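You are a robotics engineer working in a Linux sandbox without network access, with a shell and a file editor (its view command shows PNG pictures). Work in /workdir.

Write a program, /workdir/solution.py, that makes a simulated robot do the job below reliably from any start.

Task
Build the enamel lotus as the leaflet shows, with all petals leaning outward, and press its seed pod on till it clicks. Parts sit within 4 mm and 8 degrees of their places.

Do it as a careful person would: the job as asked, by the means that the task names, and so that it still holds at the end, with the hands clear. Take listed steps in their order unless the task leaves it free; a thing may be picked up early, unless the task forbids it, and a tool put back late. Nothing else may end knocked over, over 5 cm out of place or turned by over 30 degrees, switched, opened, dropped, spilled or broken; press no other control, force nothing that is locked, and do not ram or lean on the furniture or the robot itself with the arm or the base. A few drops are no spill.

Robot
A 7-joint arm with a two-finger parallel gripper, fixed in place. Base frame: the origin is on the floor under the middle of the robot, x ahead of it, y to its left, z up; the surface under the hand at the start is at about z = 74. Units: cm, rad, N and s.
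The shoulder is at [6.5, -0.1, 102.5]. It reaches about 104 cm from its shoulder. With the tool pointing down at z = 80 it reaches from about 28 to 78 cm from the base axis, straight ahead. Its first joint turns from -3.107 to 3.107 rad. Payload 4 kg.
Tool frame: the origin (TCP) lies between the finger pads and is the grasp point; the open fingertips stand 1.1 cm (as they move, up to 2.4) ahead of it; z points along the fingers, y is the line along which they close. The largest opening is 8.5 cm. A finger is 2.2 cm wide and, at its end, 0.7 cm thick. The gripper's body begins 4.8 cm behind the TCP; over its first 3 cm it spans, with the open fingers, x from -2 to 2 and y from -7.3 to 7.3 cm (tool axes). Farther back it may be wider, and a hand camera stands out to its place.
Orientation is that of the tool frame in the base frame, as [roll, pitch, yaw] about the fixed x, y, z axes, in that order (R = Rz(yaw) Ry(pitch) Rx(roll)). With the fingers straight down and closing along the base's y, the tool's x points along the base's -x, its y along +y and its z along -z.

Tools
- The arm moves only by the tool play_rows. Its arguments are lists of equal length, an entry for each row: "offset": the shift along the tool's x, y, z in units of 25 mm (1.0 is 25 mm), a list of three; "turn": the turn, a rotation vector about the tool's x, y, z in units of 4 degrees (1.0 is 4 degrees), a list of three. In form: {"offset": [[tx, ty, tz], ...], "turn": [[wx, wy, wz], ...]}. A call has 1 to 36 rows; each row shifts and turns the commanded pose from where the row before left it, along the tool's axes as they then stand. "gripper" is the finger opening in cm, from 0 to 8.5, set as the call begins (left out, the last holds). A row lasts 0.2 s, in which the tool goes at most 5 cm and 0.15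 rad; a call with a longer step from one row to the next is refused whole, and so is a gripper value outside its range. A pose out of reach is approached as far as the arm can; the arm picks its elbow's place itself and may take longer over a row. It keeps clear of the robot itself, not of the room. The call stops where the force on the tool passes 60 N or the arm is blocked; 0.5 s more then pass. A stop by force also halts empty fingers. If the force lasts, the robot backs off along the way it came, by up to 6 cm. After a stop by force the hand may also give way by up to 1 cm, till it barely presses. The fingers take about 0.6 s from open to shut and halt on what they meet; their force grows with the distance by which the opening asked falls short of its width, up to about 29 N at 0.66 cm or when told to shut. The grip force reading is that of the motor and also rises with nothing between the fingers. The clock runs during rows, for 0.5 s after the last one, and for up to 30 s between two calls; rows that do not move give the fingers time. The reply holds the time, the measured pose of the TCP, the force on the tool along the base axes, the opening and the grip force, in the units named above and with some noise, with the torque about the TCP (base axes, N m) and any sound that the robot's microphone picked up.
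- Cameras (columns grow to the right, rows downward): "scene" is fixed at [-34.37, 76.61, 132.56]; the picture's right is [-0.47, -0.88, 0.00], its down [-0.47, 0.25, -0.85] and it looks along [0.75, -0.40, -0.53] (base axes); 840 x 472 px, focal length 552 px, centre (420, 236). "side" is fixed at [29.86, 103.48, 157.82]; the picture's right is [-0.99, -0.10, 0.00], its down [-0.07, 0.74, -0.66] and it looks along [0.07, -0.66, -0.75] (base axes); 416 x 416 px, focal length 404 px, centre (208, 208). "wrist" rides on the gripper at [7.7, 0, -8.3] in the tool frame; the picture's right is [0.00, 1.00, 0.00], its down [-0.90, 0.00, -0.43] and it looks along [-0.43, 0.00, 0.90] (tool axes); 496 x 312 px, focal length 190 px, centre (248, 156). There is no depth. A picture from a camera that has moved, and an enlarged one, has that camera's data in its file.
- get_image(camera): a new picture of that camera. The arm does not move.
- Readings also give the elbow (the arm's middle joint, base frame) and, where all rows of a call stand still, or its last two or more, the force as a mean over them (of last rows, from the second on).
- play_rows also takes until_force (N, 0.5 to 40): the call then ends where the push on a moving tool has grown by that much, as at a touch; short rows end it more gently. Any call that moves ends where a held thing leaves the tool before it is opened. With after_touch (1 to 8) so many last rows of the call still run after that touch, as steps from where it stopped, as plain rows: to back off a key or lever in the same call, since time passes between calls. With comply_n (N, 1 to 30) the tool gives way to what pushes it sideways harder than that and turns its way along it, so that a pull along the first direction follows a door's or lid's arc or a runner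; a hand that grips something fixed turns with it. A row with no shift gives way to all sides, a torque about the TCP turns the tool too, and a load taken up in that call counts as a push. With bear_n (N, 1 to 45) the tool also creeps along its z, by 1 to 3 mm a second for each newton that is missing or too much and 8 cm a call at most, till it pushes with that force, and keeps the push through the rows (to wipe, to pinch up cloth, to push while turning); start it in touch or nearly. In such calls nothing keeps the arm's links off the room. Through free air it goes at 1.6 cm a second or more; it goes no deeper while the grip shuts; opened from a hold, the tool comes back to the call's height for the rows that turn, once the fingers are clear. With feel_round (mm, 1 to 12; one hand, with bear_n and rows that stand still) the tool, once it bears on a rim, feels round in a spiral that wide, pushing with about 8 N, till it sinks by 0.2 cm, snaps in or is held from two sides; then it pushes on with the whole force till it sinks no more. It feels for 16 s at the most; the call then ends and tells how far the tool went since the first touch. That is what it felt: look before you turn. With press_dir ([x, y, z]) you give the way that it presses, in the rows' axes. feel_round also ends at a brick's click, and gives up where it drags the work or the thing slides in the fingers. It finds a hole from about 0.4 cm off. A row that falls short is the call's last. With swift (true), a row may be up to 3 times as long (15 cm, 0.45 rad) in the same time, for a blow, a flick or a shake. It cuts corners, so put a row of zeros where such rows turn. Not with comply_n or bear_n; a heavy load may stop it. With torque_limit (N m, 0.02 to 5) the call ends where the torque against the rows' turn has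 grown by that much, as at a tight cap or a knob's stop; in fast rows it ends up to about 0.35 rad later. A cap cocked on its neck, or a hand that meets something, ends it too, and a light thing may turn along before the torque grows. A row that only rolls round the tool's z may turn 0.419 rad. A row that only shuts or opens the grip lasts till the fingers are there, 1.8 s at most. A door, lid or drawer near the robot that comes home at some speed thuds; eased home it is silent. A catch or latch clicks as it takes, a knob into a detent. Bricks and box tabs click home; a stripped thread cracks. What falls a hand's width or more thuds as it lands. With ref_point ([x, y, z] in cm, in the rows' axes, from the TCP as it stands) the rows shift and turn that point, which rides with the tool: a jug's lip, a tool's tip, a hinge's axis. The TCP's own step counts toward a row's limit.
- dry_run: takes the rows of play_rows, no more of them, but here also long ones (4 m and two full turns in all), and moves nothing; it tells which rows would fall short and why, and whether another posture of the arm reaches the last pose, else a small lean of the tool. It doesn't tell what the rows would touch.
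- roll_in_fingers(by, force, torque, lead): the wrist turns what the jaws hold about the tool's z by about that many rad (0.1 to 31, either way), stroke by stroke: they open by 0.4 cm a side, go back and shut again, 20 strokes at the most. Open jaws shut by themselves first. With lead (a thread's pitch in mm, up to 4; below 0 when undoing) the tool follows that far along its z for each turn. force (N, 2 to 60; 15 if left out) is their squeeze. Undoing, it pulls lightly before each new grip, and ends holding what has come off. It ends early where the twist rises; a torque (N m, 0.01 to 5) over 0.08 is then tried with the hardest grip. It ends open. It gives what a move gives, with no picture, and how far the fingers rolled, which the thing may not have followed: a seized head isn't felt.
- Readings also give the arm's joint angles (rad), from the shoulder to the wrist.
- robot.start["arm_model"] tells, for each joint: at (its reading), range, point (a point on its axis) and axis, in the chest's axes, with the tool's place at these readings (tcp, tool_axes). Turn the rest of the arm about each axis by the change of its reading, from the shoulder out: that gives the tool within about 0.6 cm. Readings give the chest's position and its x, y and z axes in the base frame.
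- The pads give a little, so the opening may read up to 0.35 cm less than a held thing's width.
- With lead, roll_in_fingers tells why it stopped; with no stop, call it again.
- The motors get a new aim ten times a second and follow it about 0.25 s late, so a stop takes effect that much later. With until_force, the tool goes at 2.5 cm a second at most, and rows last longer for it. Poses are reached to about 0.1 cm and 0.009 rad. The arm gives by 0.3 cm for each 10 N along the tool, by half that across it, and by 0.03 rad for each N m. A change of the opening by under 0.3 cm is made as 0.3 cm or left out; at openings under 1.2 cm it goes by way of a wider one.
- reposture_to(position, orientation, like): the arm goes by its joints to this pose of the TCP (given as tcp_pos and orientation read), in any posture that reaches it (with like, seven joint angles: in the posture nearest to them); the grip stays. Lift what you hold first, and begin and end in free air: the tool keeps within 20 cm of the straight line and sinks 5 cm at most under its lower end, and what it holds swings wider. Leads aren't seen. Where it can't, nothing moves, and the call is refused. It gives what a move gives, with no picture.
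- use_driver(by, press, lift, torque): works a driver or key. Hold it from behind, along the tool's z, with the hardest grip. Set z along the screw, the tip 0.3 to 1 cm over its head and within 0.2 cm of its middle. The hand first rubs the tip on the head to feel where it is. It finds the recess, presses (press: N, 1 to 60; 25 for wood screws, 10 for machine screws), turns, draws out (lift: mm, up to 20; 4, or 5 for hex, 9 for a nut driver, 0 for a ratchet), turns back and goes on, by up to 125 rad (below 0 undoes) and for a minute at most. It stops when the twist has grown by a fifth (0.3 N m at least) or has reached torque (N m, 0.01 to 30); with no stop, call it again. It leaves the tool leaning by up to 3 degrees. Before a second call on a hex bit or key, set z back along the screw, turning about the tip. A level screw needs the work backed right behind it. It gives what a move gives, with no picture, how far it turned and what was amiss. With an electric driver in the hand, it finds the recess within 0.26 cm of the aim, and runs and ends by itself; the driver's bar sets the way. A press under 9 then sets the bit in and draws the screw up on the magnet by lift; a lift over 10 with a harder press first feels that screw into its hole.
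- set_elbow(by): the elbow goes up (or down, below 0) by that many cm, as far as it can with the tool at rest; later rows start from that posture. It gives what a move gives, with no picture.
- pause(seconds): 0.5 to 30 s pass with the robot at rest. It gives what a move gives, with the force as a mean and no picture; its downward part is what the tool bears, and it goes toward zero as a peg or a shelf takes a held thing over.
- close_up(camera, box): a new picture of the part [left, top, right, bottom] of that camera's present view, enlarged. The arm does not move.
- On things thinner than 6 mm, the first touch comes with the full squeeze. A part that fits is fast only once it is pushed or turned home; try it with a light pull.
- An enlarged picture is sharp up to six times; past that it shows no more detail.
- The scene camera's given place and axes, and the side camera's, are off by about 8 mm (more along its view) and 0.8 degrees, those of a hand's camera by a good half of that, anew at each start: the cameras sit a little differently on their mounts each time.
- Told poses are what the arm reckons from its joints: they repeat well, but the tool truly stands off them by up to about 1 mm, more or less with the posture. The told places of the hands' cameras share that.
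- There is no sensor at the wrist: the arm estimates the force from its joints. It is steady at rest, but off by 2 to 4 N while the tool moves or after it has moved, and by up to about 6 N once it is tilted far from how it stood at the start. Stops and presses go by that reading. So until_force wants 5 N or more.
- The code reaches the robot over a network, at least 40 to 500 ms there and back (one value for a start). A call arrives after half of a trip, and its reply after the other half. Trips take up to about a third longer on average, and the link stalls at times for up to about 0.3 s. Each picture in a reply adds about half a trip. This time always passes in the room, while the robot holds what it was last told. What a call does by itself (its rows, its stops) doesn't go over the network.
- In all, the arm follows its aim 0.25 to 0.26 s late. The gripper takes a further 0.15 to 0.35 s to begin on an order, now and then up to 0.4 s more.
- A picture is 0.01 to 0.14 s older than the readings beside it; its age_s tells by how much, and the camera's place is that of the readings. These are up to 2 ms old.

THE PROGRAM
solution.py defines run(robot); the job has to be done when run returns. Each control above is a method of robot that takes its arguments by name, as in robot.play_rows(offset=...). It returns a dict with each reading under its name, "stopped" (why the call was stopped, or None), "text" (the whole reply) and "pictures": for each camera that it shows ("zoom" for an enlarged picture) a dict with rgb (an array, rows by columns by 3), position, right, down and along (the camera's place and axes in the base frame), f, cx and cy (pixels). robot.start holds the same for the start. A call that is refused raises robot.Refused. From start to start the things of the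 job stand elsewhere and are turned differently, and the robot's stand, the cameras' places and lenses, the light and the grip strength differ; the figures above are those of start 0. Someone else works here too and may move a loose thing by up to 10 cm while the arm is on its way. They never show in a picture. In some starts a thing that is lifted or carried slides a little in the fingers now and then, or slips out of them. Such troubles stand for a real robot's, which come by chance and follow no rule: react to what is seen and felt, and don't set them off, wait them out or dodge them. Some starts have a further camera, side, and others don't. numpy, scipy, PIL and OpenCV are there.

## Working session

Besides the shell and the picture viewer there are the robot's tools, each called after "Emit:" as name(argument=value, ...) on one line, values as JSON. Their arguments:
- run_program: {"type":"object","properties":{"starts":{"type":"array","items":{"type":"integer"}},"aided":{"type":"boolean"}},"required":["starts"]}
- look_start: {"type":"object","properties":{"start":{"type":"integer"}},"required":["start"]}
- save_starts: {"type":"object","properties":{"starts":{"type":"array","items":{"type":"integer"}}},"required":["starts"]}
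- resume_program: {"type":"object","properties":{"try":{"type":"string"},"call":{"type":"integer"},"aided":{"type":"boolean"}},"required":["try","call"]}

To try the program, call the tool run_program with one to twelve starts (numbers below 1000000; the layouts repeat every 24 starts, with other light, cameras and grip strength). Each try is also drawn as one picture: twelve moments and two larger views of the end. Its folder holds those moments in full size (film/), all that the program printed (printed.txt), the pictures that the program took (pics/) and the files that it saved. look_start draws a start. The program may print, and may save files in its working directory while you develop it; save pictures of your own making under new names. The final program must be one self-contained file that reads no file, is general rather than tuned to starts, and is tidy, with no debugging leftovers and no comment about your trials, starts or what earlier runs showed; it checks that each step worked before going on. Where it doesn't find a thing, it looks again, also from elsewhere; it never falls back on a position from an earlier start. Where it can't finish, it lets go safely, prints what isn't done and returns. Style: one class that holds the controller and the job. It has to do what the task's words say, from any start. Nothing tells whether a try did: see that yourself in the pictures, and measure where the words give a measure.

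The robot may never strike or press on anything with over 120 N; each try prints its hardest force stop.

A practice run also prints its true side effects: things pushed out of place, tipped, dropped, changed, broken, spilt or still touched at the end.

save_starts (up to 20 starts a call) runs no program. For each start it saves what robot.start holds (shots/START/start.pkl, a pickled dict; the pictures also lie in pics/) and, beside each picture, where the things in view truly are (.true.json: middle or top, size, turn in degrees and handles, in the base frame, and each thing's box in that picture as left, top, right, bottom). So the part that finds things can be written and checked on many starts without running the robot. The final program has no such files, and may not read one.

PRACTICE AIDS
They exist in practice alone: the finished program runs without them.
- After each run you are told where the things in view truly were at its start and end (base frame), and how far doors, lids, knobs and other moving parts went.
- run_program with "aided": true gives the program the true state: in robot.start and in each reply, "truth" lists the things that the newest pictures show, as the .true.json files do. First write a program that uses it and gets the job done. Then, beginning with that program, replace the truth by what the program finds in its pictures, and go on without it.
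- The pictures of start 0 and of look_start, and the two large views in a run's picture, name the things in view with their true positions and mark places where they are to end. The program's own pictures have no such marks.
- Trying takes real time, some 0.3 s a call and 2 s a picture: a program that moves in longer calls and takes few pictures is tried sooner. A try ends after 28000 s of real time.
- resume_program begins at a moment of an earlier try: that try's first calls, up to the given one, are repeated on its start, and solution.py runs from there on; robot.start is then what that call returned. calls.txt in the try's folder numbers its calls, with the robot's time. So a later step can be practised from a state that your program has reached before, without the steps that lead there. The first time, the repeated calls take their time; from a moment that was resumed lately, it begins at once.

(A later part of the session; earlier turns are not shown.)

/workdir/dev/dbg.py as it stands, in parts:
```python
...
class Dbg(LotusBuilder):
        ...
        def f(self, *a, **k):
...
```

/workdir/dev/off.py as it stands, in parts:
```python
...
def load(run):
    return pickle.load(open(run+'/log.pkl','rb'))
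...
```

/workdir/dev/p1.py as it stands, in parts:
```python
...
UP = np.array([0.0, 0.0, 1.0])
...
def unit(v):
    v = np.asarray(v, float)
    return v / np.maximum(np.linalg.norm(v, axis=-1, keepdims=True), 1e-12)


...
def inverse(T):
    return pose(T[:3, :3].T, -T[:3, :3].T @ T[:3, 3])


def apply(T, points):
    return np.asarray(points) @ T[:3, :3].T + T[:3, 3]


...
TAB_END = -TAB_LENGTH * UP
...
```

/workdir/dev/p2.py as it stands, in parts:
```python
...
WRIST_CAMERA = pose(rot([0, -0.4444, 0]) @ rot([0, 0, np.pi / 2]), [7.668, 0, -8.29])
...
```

```bash
cd /workdir; export OMP_NUM_THREADS=1; cat > dev/t20.py <<'E'
exec(open('dev/off.py').read())
R=pickle.load(open(sys.argv[1] if len(sys.argv)>1 else 'dev/ins_fits.pkl','rb'))
tip=lambda T: apply(T,TAB_END)
out={}
for d in R:
    rows=d['rows']; last=rows[-1]; first=next(n for n,r in enumerate(rows) if r['push']); pre=rows[first-1]; G=last['goal']
    Rg=(inverse(G)@pre['tool'])[:3,:3]
    # lateral bias of the rough fit where the tab is known to be in the slot
    bias=apply(inverse(G)@last['tool']@last['rough'],-.7*UP)[:2]+ (apply(inverse(G)@last['tool']@last['rough'],TAB_END)-apply(inverse(G)@last['tool']@last['rough'],-.7*UP))[:2]
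    def err(p): return bias+(Rg@(p-tip(pre['rough'])))[:2]
    offs=np.array([tip(r['stem'])-tip(r['rough']) for r in rows[:first]])
    rm=np.median([tip(r['rough']) for r in rows[max(0,first-3):first]],axis=0)
    E=dict(rough=err(tip(pre['rough'])),used=err(tip(pre['used'])),stem1=err(tip(pre['stem'])),med=err(tip(pre['rough'])+np.median(offs,0)),prior=err(tip(d['prior'])),
           medstem=err(np.median([tip(r['stem']) for r in rows[:first]],axis=0)))
    tilt=round(np.degrees(np.arctan2(d['prior'][0,2],-d['prior'][2,2]))/30)*30
    face=round(float(unit(WRIST_CAMERA[:3,3]-tip(d['prior']))@d['prior'][:3,0]),1)
    n=sum(1 for r in rows if r['push'] and r['push'][0]<1)
    out.setdefault((d['kind'],d['on'],tilt),[]).append((d['run'],n,E))
for key in sorted(out):
    g=out[key]; print(key,len(g),'miss',sum(x[1]>1 for x in g))
    print('    '+' | '.join('%s x%+.2f(%.2f) y%.2f'%(e,np.mean([x[2][e][0] for x in g]),np.std([x[2][e][0] for x in g]),np.sqrt(np.mean([x[2][e][1]**2 for x in g]))) for e in g[0][2]))
A=sum(out.values(),[])
for e in A[0][2]:
    X=np.abs(np.array([x[2][e] for x in A])); print(e,'x>.12',(X[:,0]>.12).sum(),'x>.18',(X[:,0]>.18).sum(),'y>.12',(X[:,1]>.12).sum())
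print([(x[0][9:],x[2]['used'].round(2).tolist()) for x in A if x[1]>1])
E
python dev/t20.py
```

```text
('large', 'rack', 60) 8 miss 2
    rough x-0.05(0.06) y0.06 | used x-0.04(0.06) y0.06 | stem1 x-0.04(0.09) y0.07 | med x-0.04(0.07) y0.06 | prior x+0.03(0.12) y0.08 | medstem x-0.04(0.07) y0.06
('large', 'stand', -30) 5 miss 1
    rough x+0.19(0.10) y0.04 | used x-0.02(0.05) y0.03 | stem1 x-0.23(0.23) y0.04 | med x+0.01(0.05) y0.04 | prior x+0.01(0.12) y0.08 | medstem x-0.01(0.05) y0.04
('large', 'stand', 0) 9 miss 1
    rough x+0.04(0.05) y0.08 | used x-0.02(0.10) y0.06 | stem1 x-0.10(0.36) y0.08 | med x-0.03(0.14) y0.05 | prior x-0.01(0.08) y0.07 | medstem x-0.02(0.14) y0.05
('large', 'stand', 30) 11 miss 0
    rough x-0.01(0.03) y0.04 | used x-0.01(0.04) y0.04 | stem1 x-0.02(0.05) y0.04 | med x-0.01(0.04) y0.04 | prior x+0.11(0.12) y0.07 | medstem x-0.01(0.04) y0.03
('large', 'stand', 60) 35 miss 3
    rough x-0.02(0.05) y0.04 | used x-0.01(0.05) y0.04 | stem1 x-0.02(0.05) y0.04 | med x-0.01(0.05) y0.04 | prior x-0.07(0.28) y0.10 | medstem x-0.02(0.05) y0.05
('small', 'rack', 60) 47 miss 9
    rough x-0.03(0.12) y0.04 | used x-0.01(0.15) y0.04 | stem1 x-0.15(0.22) y0.06 | med x-0.05(0.15) y0.04 | prior x-0.01(0.25) y0.05 | medstem x-0.06(0.15) y0.04
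('small', 'stand', -30) 1 miss 1
    rough x-0.27(0.00) y0.04 | used x+0.00(0.00) y0.05 | stem1 x-0.53(0.00) y0.03 | med x-0.10(0.00) y0.04 | prior x-0.03(0.00) y0.06 | medstem x-0.09(0.00) y0.05
('small', 'stand', 0) 46 miss 4
    rough x-0.02(0.06) y0.03 | used x+0.02(0.05) y0.03 | stem1 x-0.16(0.19) y0.04 | med x-0.05(0.09) y0.03 | prior x-0.04(0.06) y0.08 | medstem x-0.04(0.08) y0.03
('small', 'stand', 60) 12 miss 2
    rough x-0.01(0.03) y0.03 | used x+0.00(0.03) y0.03 | stem1 x-0.01(0.03) y0.03 | med x-0.00(0.03) y0.03 | prior x+0.07(0.13) y0.04 | medstem x+0.01(0.03) y0.03
rough x>.12 10 x>.18 6 y>.12 2
used x>.12 6 x>.18 3 y>.12 3
stem1 x>.12 58 x>.18 51 y>.12 5
med x>.12 31 x>.18 11 y>.12 1
prior x>.12 44 x>.18 26 y>.12 14
medstem x>.12 26 x>.18 11 y>.12 2
[('1', [-0.14, 0.04]), ('14', [-0.01, 0.0]), ('2', [0.04, -0.02]), ('14', [0.04, 0.02]), ('10', [0.03, 0.02]), ('9', [-0.01, 0.01]), ('10', [0.07, -0.04]), ('11', [-0.94, 0.07]), ('12', [0.09, -0.14]), ('13', [0.02, -0.04]), ('14', [0.07, -0.05]), ('14', [-0.0, -0.05]), ('14', [-0.0, -0.04]), ('3', [-0.23, -0.1]), ('4', [-0.03, -0.01]), ('10', [0.07, -0.01]), ('11', [0.05, -0.05]), ('2', [-0.01, -0.01]), ('3', [0.11, -0.03]), ('14', [0.03, 0.12]), ('4', [-0.16, 0.04]), ('5', [-0.25, 0.15]), ('12', [0.0, -0.05])]
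```

```bash
cd /workdir && ls dev && wc -l dev/p?.py dev/c?.py solution.py && cat dev/mk.sh
```

```text
D0.npy
base.py
c1.py
c2.py
c2_old.txt
c3.py
c3_old.txt
cal.py
dbg.py
e1.py
e2.py
e3.py
e4.py
e5.py
e6.py
e7.py
e8.py
ed.py
f1.py
fitmodel.py
fitpod.py
fv.py
ins.py
ins_022.pkl
ins_fits.pkl
mk.sh
mkins.py
model_L.pkl
model_S.pkl
moved.py
off.py
ov.py
ov2.py
p1.py
p2.py
p3.py
p3_old.py
p4.py
p5.py
p6.py
parts.pkl
podfirst.py
podviews.pkl
sh.py
shapes.txt
show.py
t1.py
t10.py
t11.py
t12.py
t13.py
t14.py
t15.py
t16.py
t17.py
t18.py
t19.py
t2.py
t20.py
t3.py
t4.py
t5.py
t6.py
t7.py
t8.py
t9.py
   191 dev/p1.py
   158 dev/p2.py
   343 dev/p3.py
   125 dev/p4.py
   171 dev/p5.py
    75 dev/p6.py
   282 dev/c1.py
   243 dev/c2.py
   498 dev/c3.py
  2183 solution.py
  4269 total
cat dev/p1.py dev/p2.py dev/p3.py $(ls dev/p4.py dev/p5.py dev/p6.py 2>/dev/null) dev/c1.py $(ls dev/c2.py dev/c3.py 2>/dev/null) "$@" > solution.py
```

```bash
cd /workdir && cat dev/c3.py
```

```text
    # ------------------------------------------------------------ keeping track of the parts

    def examine(self, centre, half):
        """Looks at a place on the table from three sides and renews what is known of the boards and parts there."""
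        centre = np.r_[centre[:2], self.table]
        views = self.views_round(centre, half)
        for k, board in enumerate(self.boards):
            if np.linalg.norm(board[:3, 3] - centre) < half + BOARD_HALF:
                self.boards[k] = self.sight_board(views, board)

        def here(point):
            return (np.linalg.norm(point[:2] - centre[:2]) < 1.25 * half and point[2] < self.table + PLATE_HEIGHT
                    and self.from_stand(point) > 5 and leaflet_distance(self.leaflet, point[None])[0] > 0.5)

        return self.note_parts(views, self.table + np.arange(0.3, 6, 0.5), here)

    def sight_board(self, views, board):
        """A board's pose by these views. It is sought round about where it doesn't show in its place."""
        others = self.other_points()
        T, share = fit_outline(views, board, BOARD_OUTLINE, COARSE, ON_TABLE, others)
        if share < 0.35:
            T = find_board(views, board[:3, 3], 12, heading(board[:, 0]))[0]
            T, share = fit_outline(views, T, BOARD_OUTLINE, (1.2, 1.0) + COARSE, ON_TABLE, others)
        return T if share > 0.5 and sum(in_frame(view, T[None, :3, 3])[0] for view in views) else board

    def note_parts(self, views, heights, here):
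        """Replaces the loose parts that are `here` by those that the views show. Gives the doubtful places."""
        elsewhere = [part for part in self.parts
                     if not (here(middle(part)) and all(in_frame(view, middle(part)[None])[0] for view in views))]
        found, doubts = find_parts(views, heights, here, elsewhere + self.seated_parts())
        for part in found:
            self.settle(part)
            part.came_to = next((old.came_to for old in self.parts
                                 if np.linalg.norm(middle(old) - middle(part)) < 2.5), None)
        self.parts = elsewhere + found
        return doubts

    def count(self, kind):
        return sum(part.kind == kind for part in self.parts + self.seated_parts())

    def search(self, kinds):
        """Goes over the table till all parts of these kinds are accounted for."""
        stand = apply(inverse(self.top.frame), self.plate[:3, 3])[0]
        places = [(board[:3, 3], 21) for board in self.boards]
        places += [(apply(self.top.frame, [stand + x, y, 0]), 21) for y in (14, 38) for x in (0, -24, 24, -50, 50)]
        while places and any(self.count(kind) < WANTED[kind] for kind in kinds):
            centre, half = places.pop(0)
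            doubts = self.examine(centre, half)
            if half > 20:
                places[1:1] = [(doubt, 9) for doubt in doubts[:1]]

    def renew(self, view, part):
        """Fits a part and its neighbours anew to a close view. Tells whether it lies as it was thought to."""
        for other in sorted(self.parts, key=lambda p: np.linalg.norm(middle(p) - middle(part))):
            if np.linalg.norm(middle(other) - middle(part)) < 9:
                fit, free = (fit_part([view], other.kind, other.pose, self.other_points(other), COARSE[1:] + FINE[2:],
                                      freedom) for freedom in (ON_TABLE, UPRIGHT if other.kind == "pod" else ANYHOW))
                if free.share > fit.share + 0.2:  # One view tells height and tilt less well than three did.
                    fit = free
                    self.settle(fit, unit(view.camera[:3, 3] - middle(fit)))
                if free.share > 0.5 and alike(fit, other, 0.9, 0.25):
                    other.pose = fit.pose
                elif other is part:
                    return False
        return True

    # ------------------------------------------------------------ keeping track of the flower

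    def next_kind(self):
        """The kind of part that the leaflet asks for next, or None."""
        return next((kind for kind, k in SEATS if (kind, k) not in self.flower), None)

    def sits(self, part, key, play=0.35):
        """Whether a part, as measured, is down in this seat and leans as it should."""
        seat = Record(kind=key[0], pose=self.plate @ SEATS[key])
        return part.kind == seat.kind and alike(part, seat, 1.2, 0.25) and abs(part.pose[2, 3] - seat.pose[2, 3]) < play

    def find_seated(self, views, key, play=0.35):
        """The part that the views show in this seat, or None."""
        others = body_points(self.parts + self.seated_parts(but=key))
        fit = fit_part(views, key[0], self.plate @ SEATS[key], others, COARSE[2:] + FINE[2:])
        return fit if fit.share > 0.45 and self.sits(fit, key, play) else None

    def sight_stand(self, views, hidden):
        """Corrects the plate's pose by these views. Tells whether the stand is where it was, as far as they show."""
        free = np.array([(self.plate @ SEATS[key])[:3, 3] for key in SEATS if key not in self.flower] + [UP])
        slots = np.any([in_sight(view, free, hidden) for view in views], axis=0).sum()
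        outline = plate_outline(self.flower)
        if sum(points_in_sight(view, self.plate, outline, hidden) for view in views) < 25:
            return True
        plate, share = fit_outline(views, self.plate, outline, FINE, ON_TABLE if slots > 3 else SHIFTING, hidden)
        if share > 0.5:
            self.plate = plate
        return share > 0.5 or any(self.find_seated(views, key, 0.6) for key in sorted(self.flower))

    def follow_stand(self):
        """Finds the stand again after it was moved: by the petals on it, or by its plate."""
        last = self.plate[:3, 3]
        found = find_parts(self.views_round(last, 18), last[2] + np.arange(0.5, 3, 0.5),
                           lambda point: self.from_stand(point) < 20)[0]
        plates = [part.pose @ inverse(SEATS[part.kind, 0]) for part in found
                  if part.kind in PETALS and part.pose[2, 2] > 0.96 and abs(part.pose[2, 3] - last[2]) < 0.7]
        if plates:
            yaw = np.angle(sum(np.exp(5j * heading(T[:, 0])) for T in plates)) / 5
            self.plate = flat_pose(np.r_[np.median([T[:2, 3] for T in plates], axis=0), last[2]], yaw)
        else:
            self.find_stand()
            self.plate[2, 3] = last[2]
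        self.flower = set()

    def inspect_flower(self):
        """Looks at the stand from three sides, and notes what sits in its place and what lies loose on it."""
        views = self.views_round(self.plate[:3, 3] + 2 * UP, 10)
        if not self.sight_stand(views, self.other_points()):
            self.follow_stand()
            views = self.views_round(self.plate[:3, 3] + 2 * UP, 10)
        seats = [key for key in SEATS if key[0] in PETALS or self.clicked]
        for _ in range(2):
            seated = {key: part for key in seats if (part := self.find_seated(views, key))}
            self.flower = set(seated)
        self.note_parts(views, self.plate[2, 3] + np.arange(0.3, 8, 0.6),
                        lambda point: self.from_stand(point) < 11 and point[2] > self.plate[2, 3])
        seated.update({key: part for key in seats for part in self.parts if self.sits(part, key)})
        self.parts = [part for part in self.parts if not any(self.sits(part, key) for key in seats)]
        self.flower = set(seated)
        turns = [heading(apply(inverse(self.plate @ flat_pose((0, 0, 0), heading(SEATS[key][:, 0]))), middle(part)))
                 for key, part in seated.items() if key[0] in PETALS]
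        if len(turns) > 2:
            self.plate = self.plate @ flat_pose((0, 0, 0), np.mean(turns))
        self.sight_stand(views, self.other_points())
        self.flower_in_doubt = False

    # ------------------------------------------------------------ the part in the fingers

    def feel_held(self):
        self.rest()
        if self.reading["grip_width"] < self.held.shut - 1.0:
            raise RuntimeError("the part has left the fingers")

    def look_at_held(self, also=None):
        """A close view of the part in the fingers, with room for a place near it."""
        self.feel_held()
        centre = apply(self.tool @ self.held.grip, 0.8 * MODELS[self.held.kind].middle)
        return self.look(centre if also is None else (3 * centre + also) / 4, 5.5)

    def fit_held(self, view):
        """How the part lies in the fingers, by its painted edges in one view."""
        held, view = self.held, from_tool(view)
        pads = (fingertip(held.shut) - 0.5) * UP
        best = Record(share=0.0)
        for slide, pitch in product(((0, 0, 0), (0, 0, 0.8), (0.8, 0, 0), (-0.8, 0, 0)),
                                    (0, 0.3, -0.3, 0.6, -0.6, 1.0, -1.0, 1.5, -1.5)):
            R = rot([0, pitch, 0])
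            fit = fit_part([view], held.kind, pose(R, pads - R @ pads + slide) @ held.grip,
                           free=PIVOTING if held.kind == "pod" else ANYHOW)
            best = max(best, fit, key=lambda candidate: candidate.share)
            if best.share > 0.7 or (best.share > 0.55 and pitch < 0):
                break
        if best.share < (0.4 if held.kind == "pod" else 0.5):
            raise RuntimeError("the part in the fingers can't be made out")
        if held.kind == "pod":  # One view tells its tilt less well than the way it lay before.
            fit = fit_part([view], held.kind, held.grip, free=SLIDING)
            return fit.pose if fit.share > best.share - 0.12 else best.pose
        return best.pose

    def check_held(self):
        """Looks how the part lies in the fingers, where the camera can tell."""
        self.feel_held()
        if in_plain_view(self.held.kind, self.held.grip, self.held.shut):
            self.sight_held(self.look_at_held())

    def sight_held(self, view):
        """Measures how the part lies in the fingers, by this view and the last two if it has not slid since."""
        held, rough, view = self.held, self.fit_held(view), from_tool(view)
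        eye = apply(inverse(rough), view.camera[:3, 3])
        edges = OUTLINES[held.kind](eye)[0]
        slid = np.abs(project(view, apply(rough, edges)) - project(view, apply(held.rough, edges))).max()
        held.views = [view] + (held.views[:2] if slid * np.linalg.norm(eye) / view.f < 0.12 else [])
        held.rough = rough
        if held.kind in PETALS:
            held.grip = shifted(fit_outline(held.views, rough, STEM_OUTLINES[held.kind], CLOSE)[0], held.error)
        else:
            held.grip = rough

    def held_points(self):
        return apply(self.tool @ self.held.grip, MODELS[self.held.kind].body)

    def holding_at(self, goal, rise):
        """The tool's pose that holds the part so far over a goal."""
        return shifted(goal.pose, rise * UP) @ inverse(self.held.grip)

    # ------------------------------------------------------------ taking

    def go(self, target, **options):
        if not self.move(target, **options):
            raise RuntimeError("the hand did not get where it was sent")

    def come_near(self, part, hover, posture):
        """Takes the hand to a pose near a part and looks. Tells whether the part is still there."""
        self.travel(self.lifted(hover), posture)
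        self.go(hover, until_force=12)
        if self.renew(self.look(middle(part), 7), part):
            return True
        self.look_again(middle(part), 14)
        return False

    def look_again(self, place, half):
        self.flower_in_doubt |= bool(self.from_stand(place) < 11)
        self.examine(place, half)

    def fetch(self, kind):
        """Takes up the part of this kind that is best to be had, or draws one into the open."""
        if not any(part.kind == kind for part in self.parts):
            self.search([kind])
        parts = [part for part in self.parts if part.kind == kind]
        if not parts:
            self.flower_in_doubt = True
            raise RuntimeError(f"a {NAMES[kind]} is not to be found")
        plan = self.plan(parts)
        drag = None if plan and plan.ease > LEAST_EASE else next(filter(None, map(self.plan_drag, parts)), None)
        if drag and (plan is None or sum(np.linalg.norm(spot - drag.spot) < 5 for spot, _ in self.drags) < 2):
            self.drag(drag)
        elif plan:
            self.take(plan)
        else:
            self.look_again(middle(parts[0]), 9)
            raise RuntimeError(f"no {NAMES[kind]} can be got at")

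    def take(self, plan):
        grasp, part = plan.grasp, plan.grasp.part
        self.grip(grasp.shut + JAW_GAP)
        tried = grasp.tool
        if not self.come_near(part, shifted(tried, -BACK_OFF * tried[:3, 2]), plan.posture):
            return
        plan = self.plan([part], near=tried)
        self.failed_grasps.append(tried)
        if plan is None:
            return
        grasp = plan.grasp
        self.go(shifted(grasp.tool, -2.5 * grasp.tool[:3, 2]), gripper=grasp.shut + JAW_GAP)
        self.move(grasp.tool, step=0.4, until_force=8)
        width = self.grip(0) if np.linalg.norm(self.tool[:3, 3] - grasp.tool[:3, 3]) < 0.25 else 0.0
        if not grasp.shut - 0.7 < width < grasp.shut + 0.6:
            self.let_go(grasp.shut + JAW_GAP)
            self.look_again(middle(part), 9)
            raise RuntimeError(f"the fingers did not close on the {NAMES[part.kind]}")
        self.parts = [other for other in self.parts if other is not part]
        grip = inverse(self.tool) @ part.pose
        self.held = Record(kind=part.kind, shut=grasp.shut, grip=grip, rough=grip, views=[], error=np.zeros(3),
                           came_from=part.came_to, setbacks=0)
        self.go(shifted(self.aim, 3 * UP), step=0.5)
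        self.failed_grasps.pop()
        self.go(self.lifted(self.aim))

    def drag(self, drag):
        """Puts the shut fingertips lightly on a part and draws it along."""
        self.grip(0)
        if not self.come_near(drag.part, shifted(drag.tool, BACK_OFF * UP), drag.posture):
            return
        self.drags.append((drag.spot, drag.way))
        self.go(shifted(drag.tool, 0.8 * UP), until_force=8)
        self.move(shifted(drag.tool, -0.8 * UP), step=0.1, until_force=5)
        self.move(shifted(self.aim, DRAG_LENGTH * drag.way), step=0.25, bear_n=9, press_dir=self.down)
        self.move(shifted(self.aim, 3 * UP), step=0.6)
        self.rest()
        self.look_again(drag.spot + DRAG_LENGTH / 2 * drag.way, 9)

    def let_go(self, opening):
        """Opens the fingers a little and draws them back."""
        self.grip(min(opening, WIDE_OPEN))
        self.held = None
        self.move(shifted(self.aim, -2.0 * self.aim[:3, 2]), step=0.5)
        self.move(shifted(self.aim, (2 - BACK_OFF) * self.aim[:3, 2]), step=1.5)

    # ------------------------------------------------------------ placing

    def deliver(self):
        """Takes the part in the fingers to the best place that its hold allows."""
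        held = self.held
        if held.setbacks > 3:
            self.put_away()
            return
        self.check_held()
        goals = self.goals(held.kind, held.came_from)
        if held.setbacks > 1 or self.flower_in_doubt or held.kind != self.next_kind():
            goals = [goal for goal in goals if goal.on == "table"]
        placing = self.best_placing(held.grip, held.shut, goals)
        if placing is None:
            self.put_away()
            return
        goal = placing.goal
        hover = self.lifted(self.holding_at(goal, 5))
        if goal.on in ("table", "end"):
            self.travel(hover, placing.posture)
            self.set_down(goal)
            return
        planned = Record(kind=held.kind, pose=held.grip)
        self.travel(self.vantage(hover, goal, placing.posture), placing.posture)
        self.check_held()
        if not alike(planned, Record(kind=held.kind, pose=held.grip), 1.0, 0.25):
            raise RuntimeError("the part has slid in the fingers")
        self.sight_goal(goal)
        self.go(self.lifted(self.holding_at(goal, 5)))
        if held.kind == "pod":
            self.press_on(goal)
        else:
            self.insert(goal)
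        self.let_go(self.reading["grip_width"] + RELEASE_GAP + 0.1)
        if goal.on == "rack":
            self.parts.append(Record(kind=held.kind, pose=goal.pose @ SAG, came_to="rack"))
        else:
            self.flower.add(goal.key)
            view = self.look(apply(goal.pose, MODELS[held.kind].middle), 6.5)
            self.flower_in_doubt = not self.find_seated([view], goal.key, 0.6) or self.next_kind() != held.kind

    def vantage(self, hover, goal, posture):
        """A pose near `hover` from which the camera sees the surroundings of a goal past the hand and the part."""
        view = make_view(self.robot.start["pictures"]["wrist"], hand=self.hand)
        patch = level_cells(goal.pose[:3, 3], 4.0, 1.0).reshape(-1, 3)
        body = apply(self.held.grip, MODELS[self.held.kind].body)

        def worth(shift):
            view.tool = self.lifted(shifted(hover, shift))
            view.camera = view.tool @ WRIST_CAMERA
            if solve_arm(self.chain, view.tool, posture, 0.2) is None or self.clearance(view.tool) < 0:
                return -1.0
            overhang = max(0, 5 - self.from_edge(view.tool[None, :3, 3])[0])
            return in_sight(view, patch, apply(view.tool, body)).mean() - 0.03 * (np.linalg.norm(shift) + overhang)

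        return self.lifted(shifted(hover, max(grid(*[(0, -4, 4, -8, 8, -12, 12)] * 2, [0.0]), key=worth)))

    def sight_goal(self, goal):
        """Corrects a goal by where the stand or the rack shows from above it."""
        view = self.look(goal.pose[:3, 3], 11)
        hidden = np.vstack([self.other_points(), self.held_points()])
        if goal.on == "stand":
            local = inverse(self.plate) @ goal.pose
            if not self.sight_stand([view], hidden):
                self.flower_in_doubt = True
                raise RuntimeError("the stand is not where it was")
            goal.pose = self.plate @ local
        else:
            board = self.boards[goal.key]
            T, share = fit_outline([view], board, BOARD_OUTLINE, COARSE[1:] + FINE[2:], ON_TABLE, hidden)
            if points_in_sight(view, board, BOARD_OUTLINE, hidden) < 40:
                return
            if share < 0.35:
                self.held.setbacks += 1
                raise RuntimeError("the rack is not where it was")
            goal.pose, self.boards[goal.key] = T @ inverse(board) @ goal.pose, T

    def line_up(self, goal, height):
        """Brings the part's lower end to just over a slot or the peg, looking as it goes."""
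        for rise in (2.2, 0.9):
            self.go(self.holding_at(goal, height + rise), step=1.2, until_force=10)
            view = self.look_at_held(goal.pose[:3, 3])
            self.sight_held(view)
            if self.held.kind in PETALS:
                hidden = np.vstack([self.other_points(), self.held_points()])
                T, share = fit_outline([view], goal.pose, SLOT_OUTLINE, FINE, SHIFTING, hidden)
                goal.pose = T if share > 0.75 else goal.pose

    def push_tab(self, goal, depth, aside, force):
        """Lowers the tab into its slot. Gives the depth that it has reached by the picture."""
        held = self.held
        self.move(shifted(self.holding_at(goal, TAB_LENGTH - depth), aside), step=0.15, until_force=force)
        view = self.look_at_held(goal.pose[:3, 3])
        slid = apply(self.fit_held(view), TAB_END) - apply(held.rough, TAB_END)
        return goal.pose[2, 3] - apply(view.tool, apply(held.grip, TAB_END) + slid)[2]

    def insert(self, goal):
        """Puts the petal's tab into a slot.

        One view tells least how far away the tab is. Where it meets the surface, the touch tells that.
        """
        held, touch = self.held, None
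        for nudge in ((0, 0), (0, 0), (0.2, 0), (-0.2, 0), (0, 0.17), (0, -0.17), (0.38, 0), (-0.38, 0)):
            self.line_up(goal, TAB_LENGTH)
            if touch is not None:
                end = apply(held.grip, TAB_END)
                ray = unit(end - held.views[0].camera[:3, 3])
                error = (goal.pose[2, 3] - apply(touch, end)[2]) / min(touch[2, :3] @ ray, -0.5)
                error = np.clip(error, -0.4, 0.4) * ray
                held.grip, held.error = shifted(held.grip, error), held.error + error
            aside = goal.pose[:3, :2] @ nudge
            self.go(shifted(self.holding_at(goal, TAB_LENGTH + 0.45), aside), step=0.5)
            depth = self.push_tab(goal, 0.8, aside, 6)
            if depth > 0.5 and self.push_tab(goal, TAB_LENGTH - 0.05, aside, 10) > 1.0:
                return
            touch, held.views = (self.tool if depth < 0.4 else None), []
            self.go(shifted(self.aim, 1.5 * UP), step=0.4)
        raise RuntimeError("the tab does not find its slot")

    def press_on(self, goal):
        """Presses the pod onto its peg till it clicks."""
        for force in (25, 35, 45):
            self.line_up(goal, PEG_HEIGHT)
            self.go(self.holding_at(goal, PEG_HEIGHT + 0.3), step=0.5)
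            self.move(self.holding_at(goal, 0.0), step=0.15, until_force=6)
            if (self.tool @ self.held.grip)[2, 3] > goal.pose[2, 3] + PEG_HEIGHT / 2:
                self.stay(3, bear_n=force, feel_round=5, press_dir=self.down)
            on_peg = (self.tool @ self.held.grip)[2, 3] < goal.pose[2, 3] + PEG_HEIGHT / 2
            if on_peg and not self.heard_click:
                self.stay(10, bear_n=force, press_dir=self.down)
            self.clicked = on_peg and self.heard_click
            if self.clicked:
                return
            self.move(shifted(self.aim, 2 * UP), step=0.3, until_force=10)
            self.rest()
        raise RuntimeError("the seed pod does not click")

    def set_down(self, goal):
        kind = self.held.kind
        self.check_held()
        self.go(self.holding_at(goal, 2.5), until_force=10)
        self.check_held()
        self.go(self.holding_at(goal, 1.0), step=1.0)
        self.move(self.holding_at(goal, 0.0), step=0.2, until_force=6)
        self.let_go(self.reading["grip_width"] + JAW_GAP)
        self.parts.append(Record(kind=kind, pose=goal.pose, came_to=goal.on))
        if goal.on == "table":
            self.examine(middle(self.parts[-1]), 8)

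    def put_away(self):
        """Lowers whatever the fingers hold, however it lies in them, onto a free spot and lets go."""
        for spot, _ in self.free_spots():
            T = pose(rot([0, 0, heading(self.chain.shoulder - spot)]) @ rot([0, np.pi, 0]),
                     spot + (fingertip(0.0) + 0.3) * UP)
            posture = posture_along(self.chain, [shifted(T, 18 * UP), T])
            if posture is not None:
                self.travel(shifted(T, 18 * UP), posture)
                self.move(shifted(T, 7 * UP))
                self.move(T, step=0.3, until_force=6)
                self.let_go(self.reading["grip_width"] + 2)
                self.examine(spot, 10)
                return
        raise RuntimeError("there is no free spot for the part")

    # ------------------------------------------------------------ the job

    def recover(self):
        """After a setback: gets clear, and looks for the part if it has fallen."""
        place = self.tool[:3, 3]
        self.move(self.lifted(self.aim), step=1.5)
        if self.held and self.grip(0) < self.held.shut - 1.0:
            self.held = None
            self.flower_in_doubt |= bool(self.from_stand(place) < 20)
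            self.examine(place, 16)
        elif self.held:
            self.held.setbacks += 1

    def build(self):
        """Works through the leaflet. It ends with the flower checked, or when steps bring no more progress."""
        self.calibrate()
        self.survey_room()
        self.search(MODELS)
        most, idle, troubled = 0, 0, False
        while idle < PATIENCE:
            try:
                if troubled:
                    troubled = False
                    self.recover()
                elif self.held:
                    self.deliver()
                elif self.flower_in_doubt:
                    self.inspect_flower()
                elif self.next_kind():
                    self.fetch(self.next_kind())
                else:
                    return
            except RuntimeError as setback:
                print(f"Setback: {setback}.")
                troubled = True
            idle = 0 if len(self.flower) > most else idle + 1
            most = max(most, len(self.flower))
        raise RuntimeError("repeated attempts brought no progress")

    def finish(self):
        """Lets go of anything still held, takes the hand clear and tells what is not done."""
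        try:
            if self.held:
                self.put_away()
            self.move(self.raised(self.lifted(self.aim), 8))
        except (RuntimeError, self.robot.Refused) as setback:
            print(f"The hand could not be taken clear: {setback}.")
        missing = [f"{count} x {NAMES[kind]}" for kind in WANTED
                   if (count := WANTED[kind] - sum(key[0] == kind for key in self.flower))]
        print(f"Not in place: {', '.join(missing)}." if missing else "The lotus is built and its pod has clicked.")


def run(robot):
    builder = LotusBuilder(robot)
    try:
        builder.build()
    except (RuntimeError, robot.Refused) as setback:
        print(f"Giving up: {setback}.")
    builder.finish()
```

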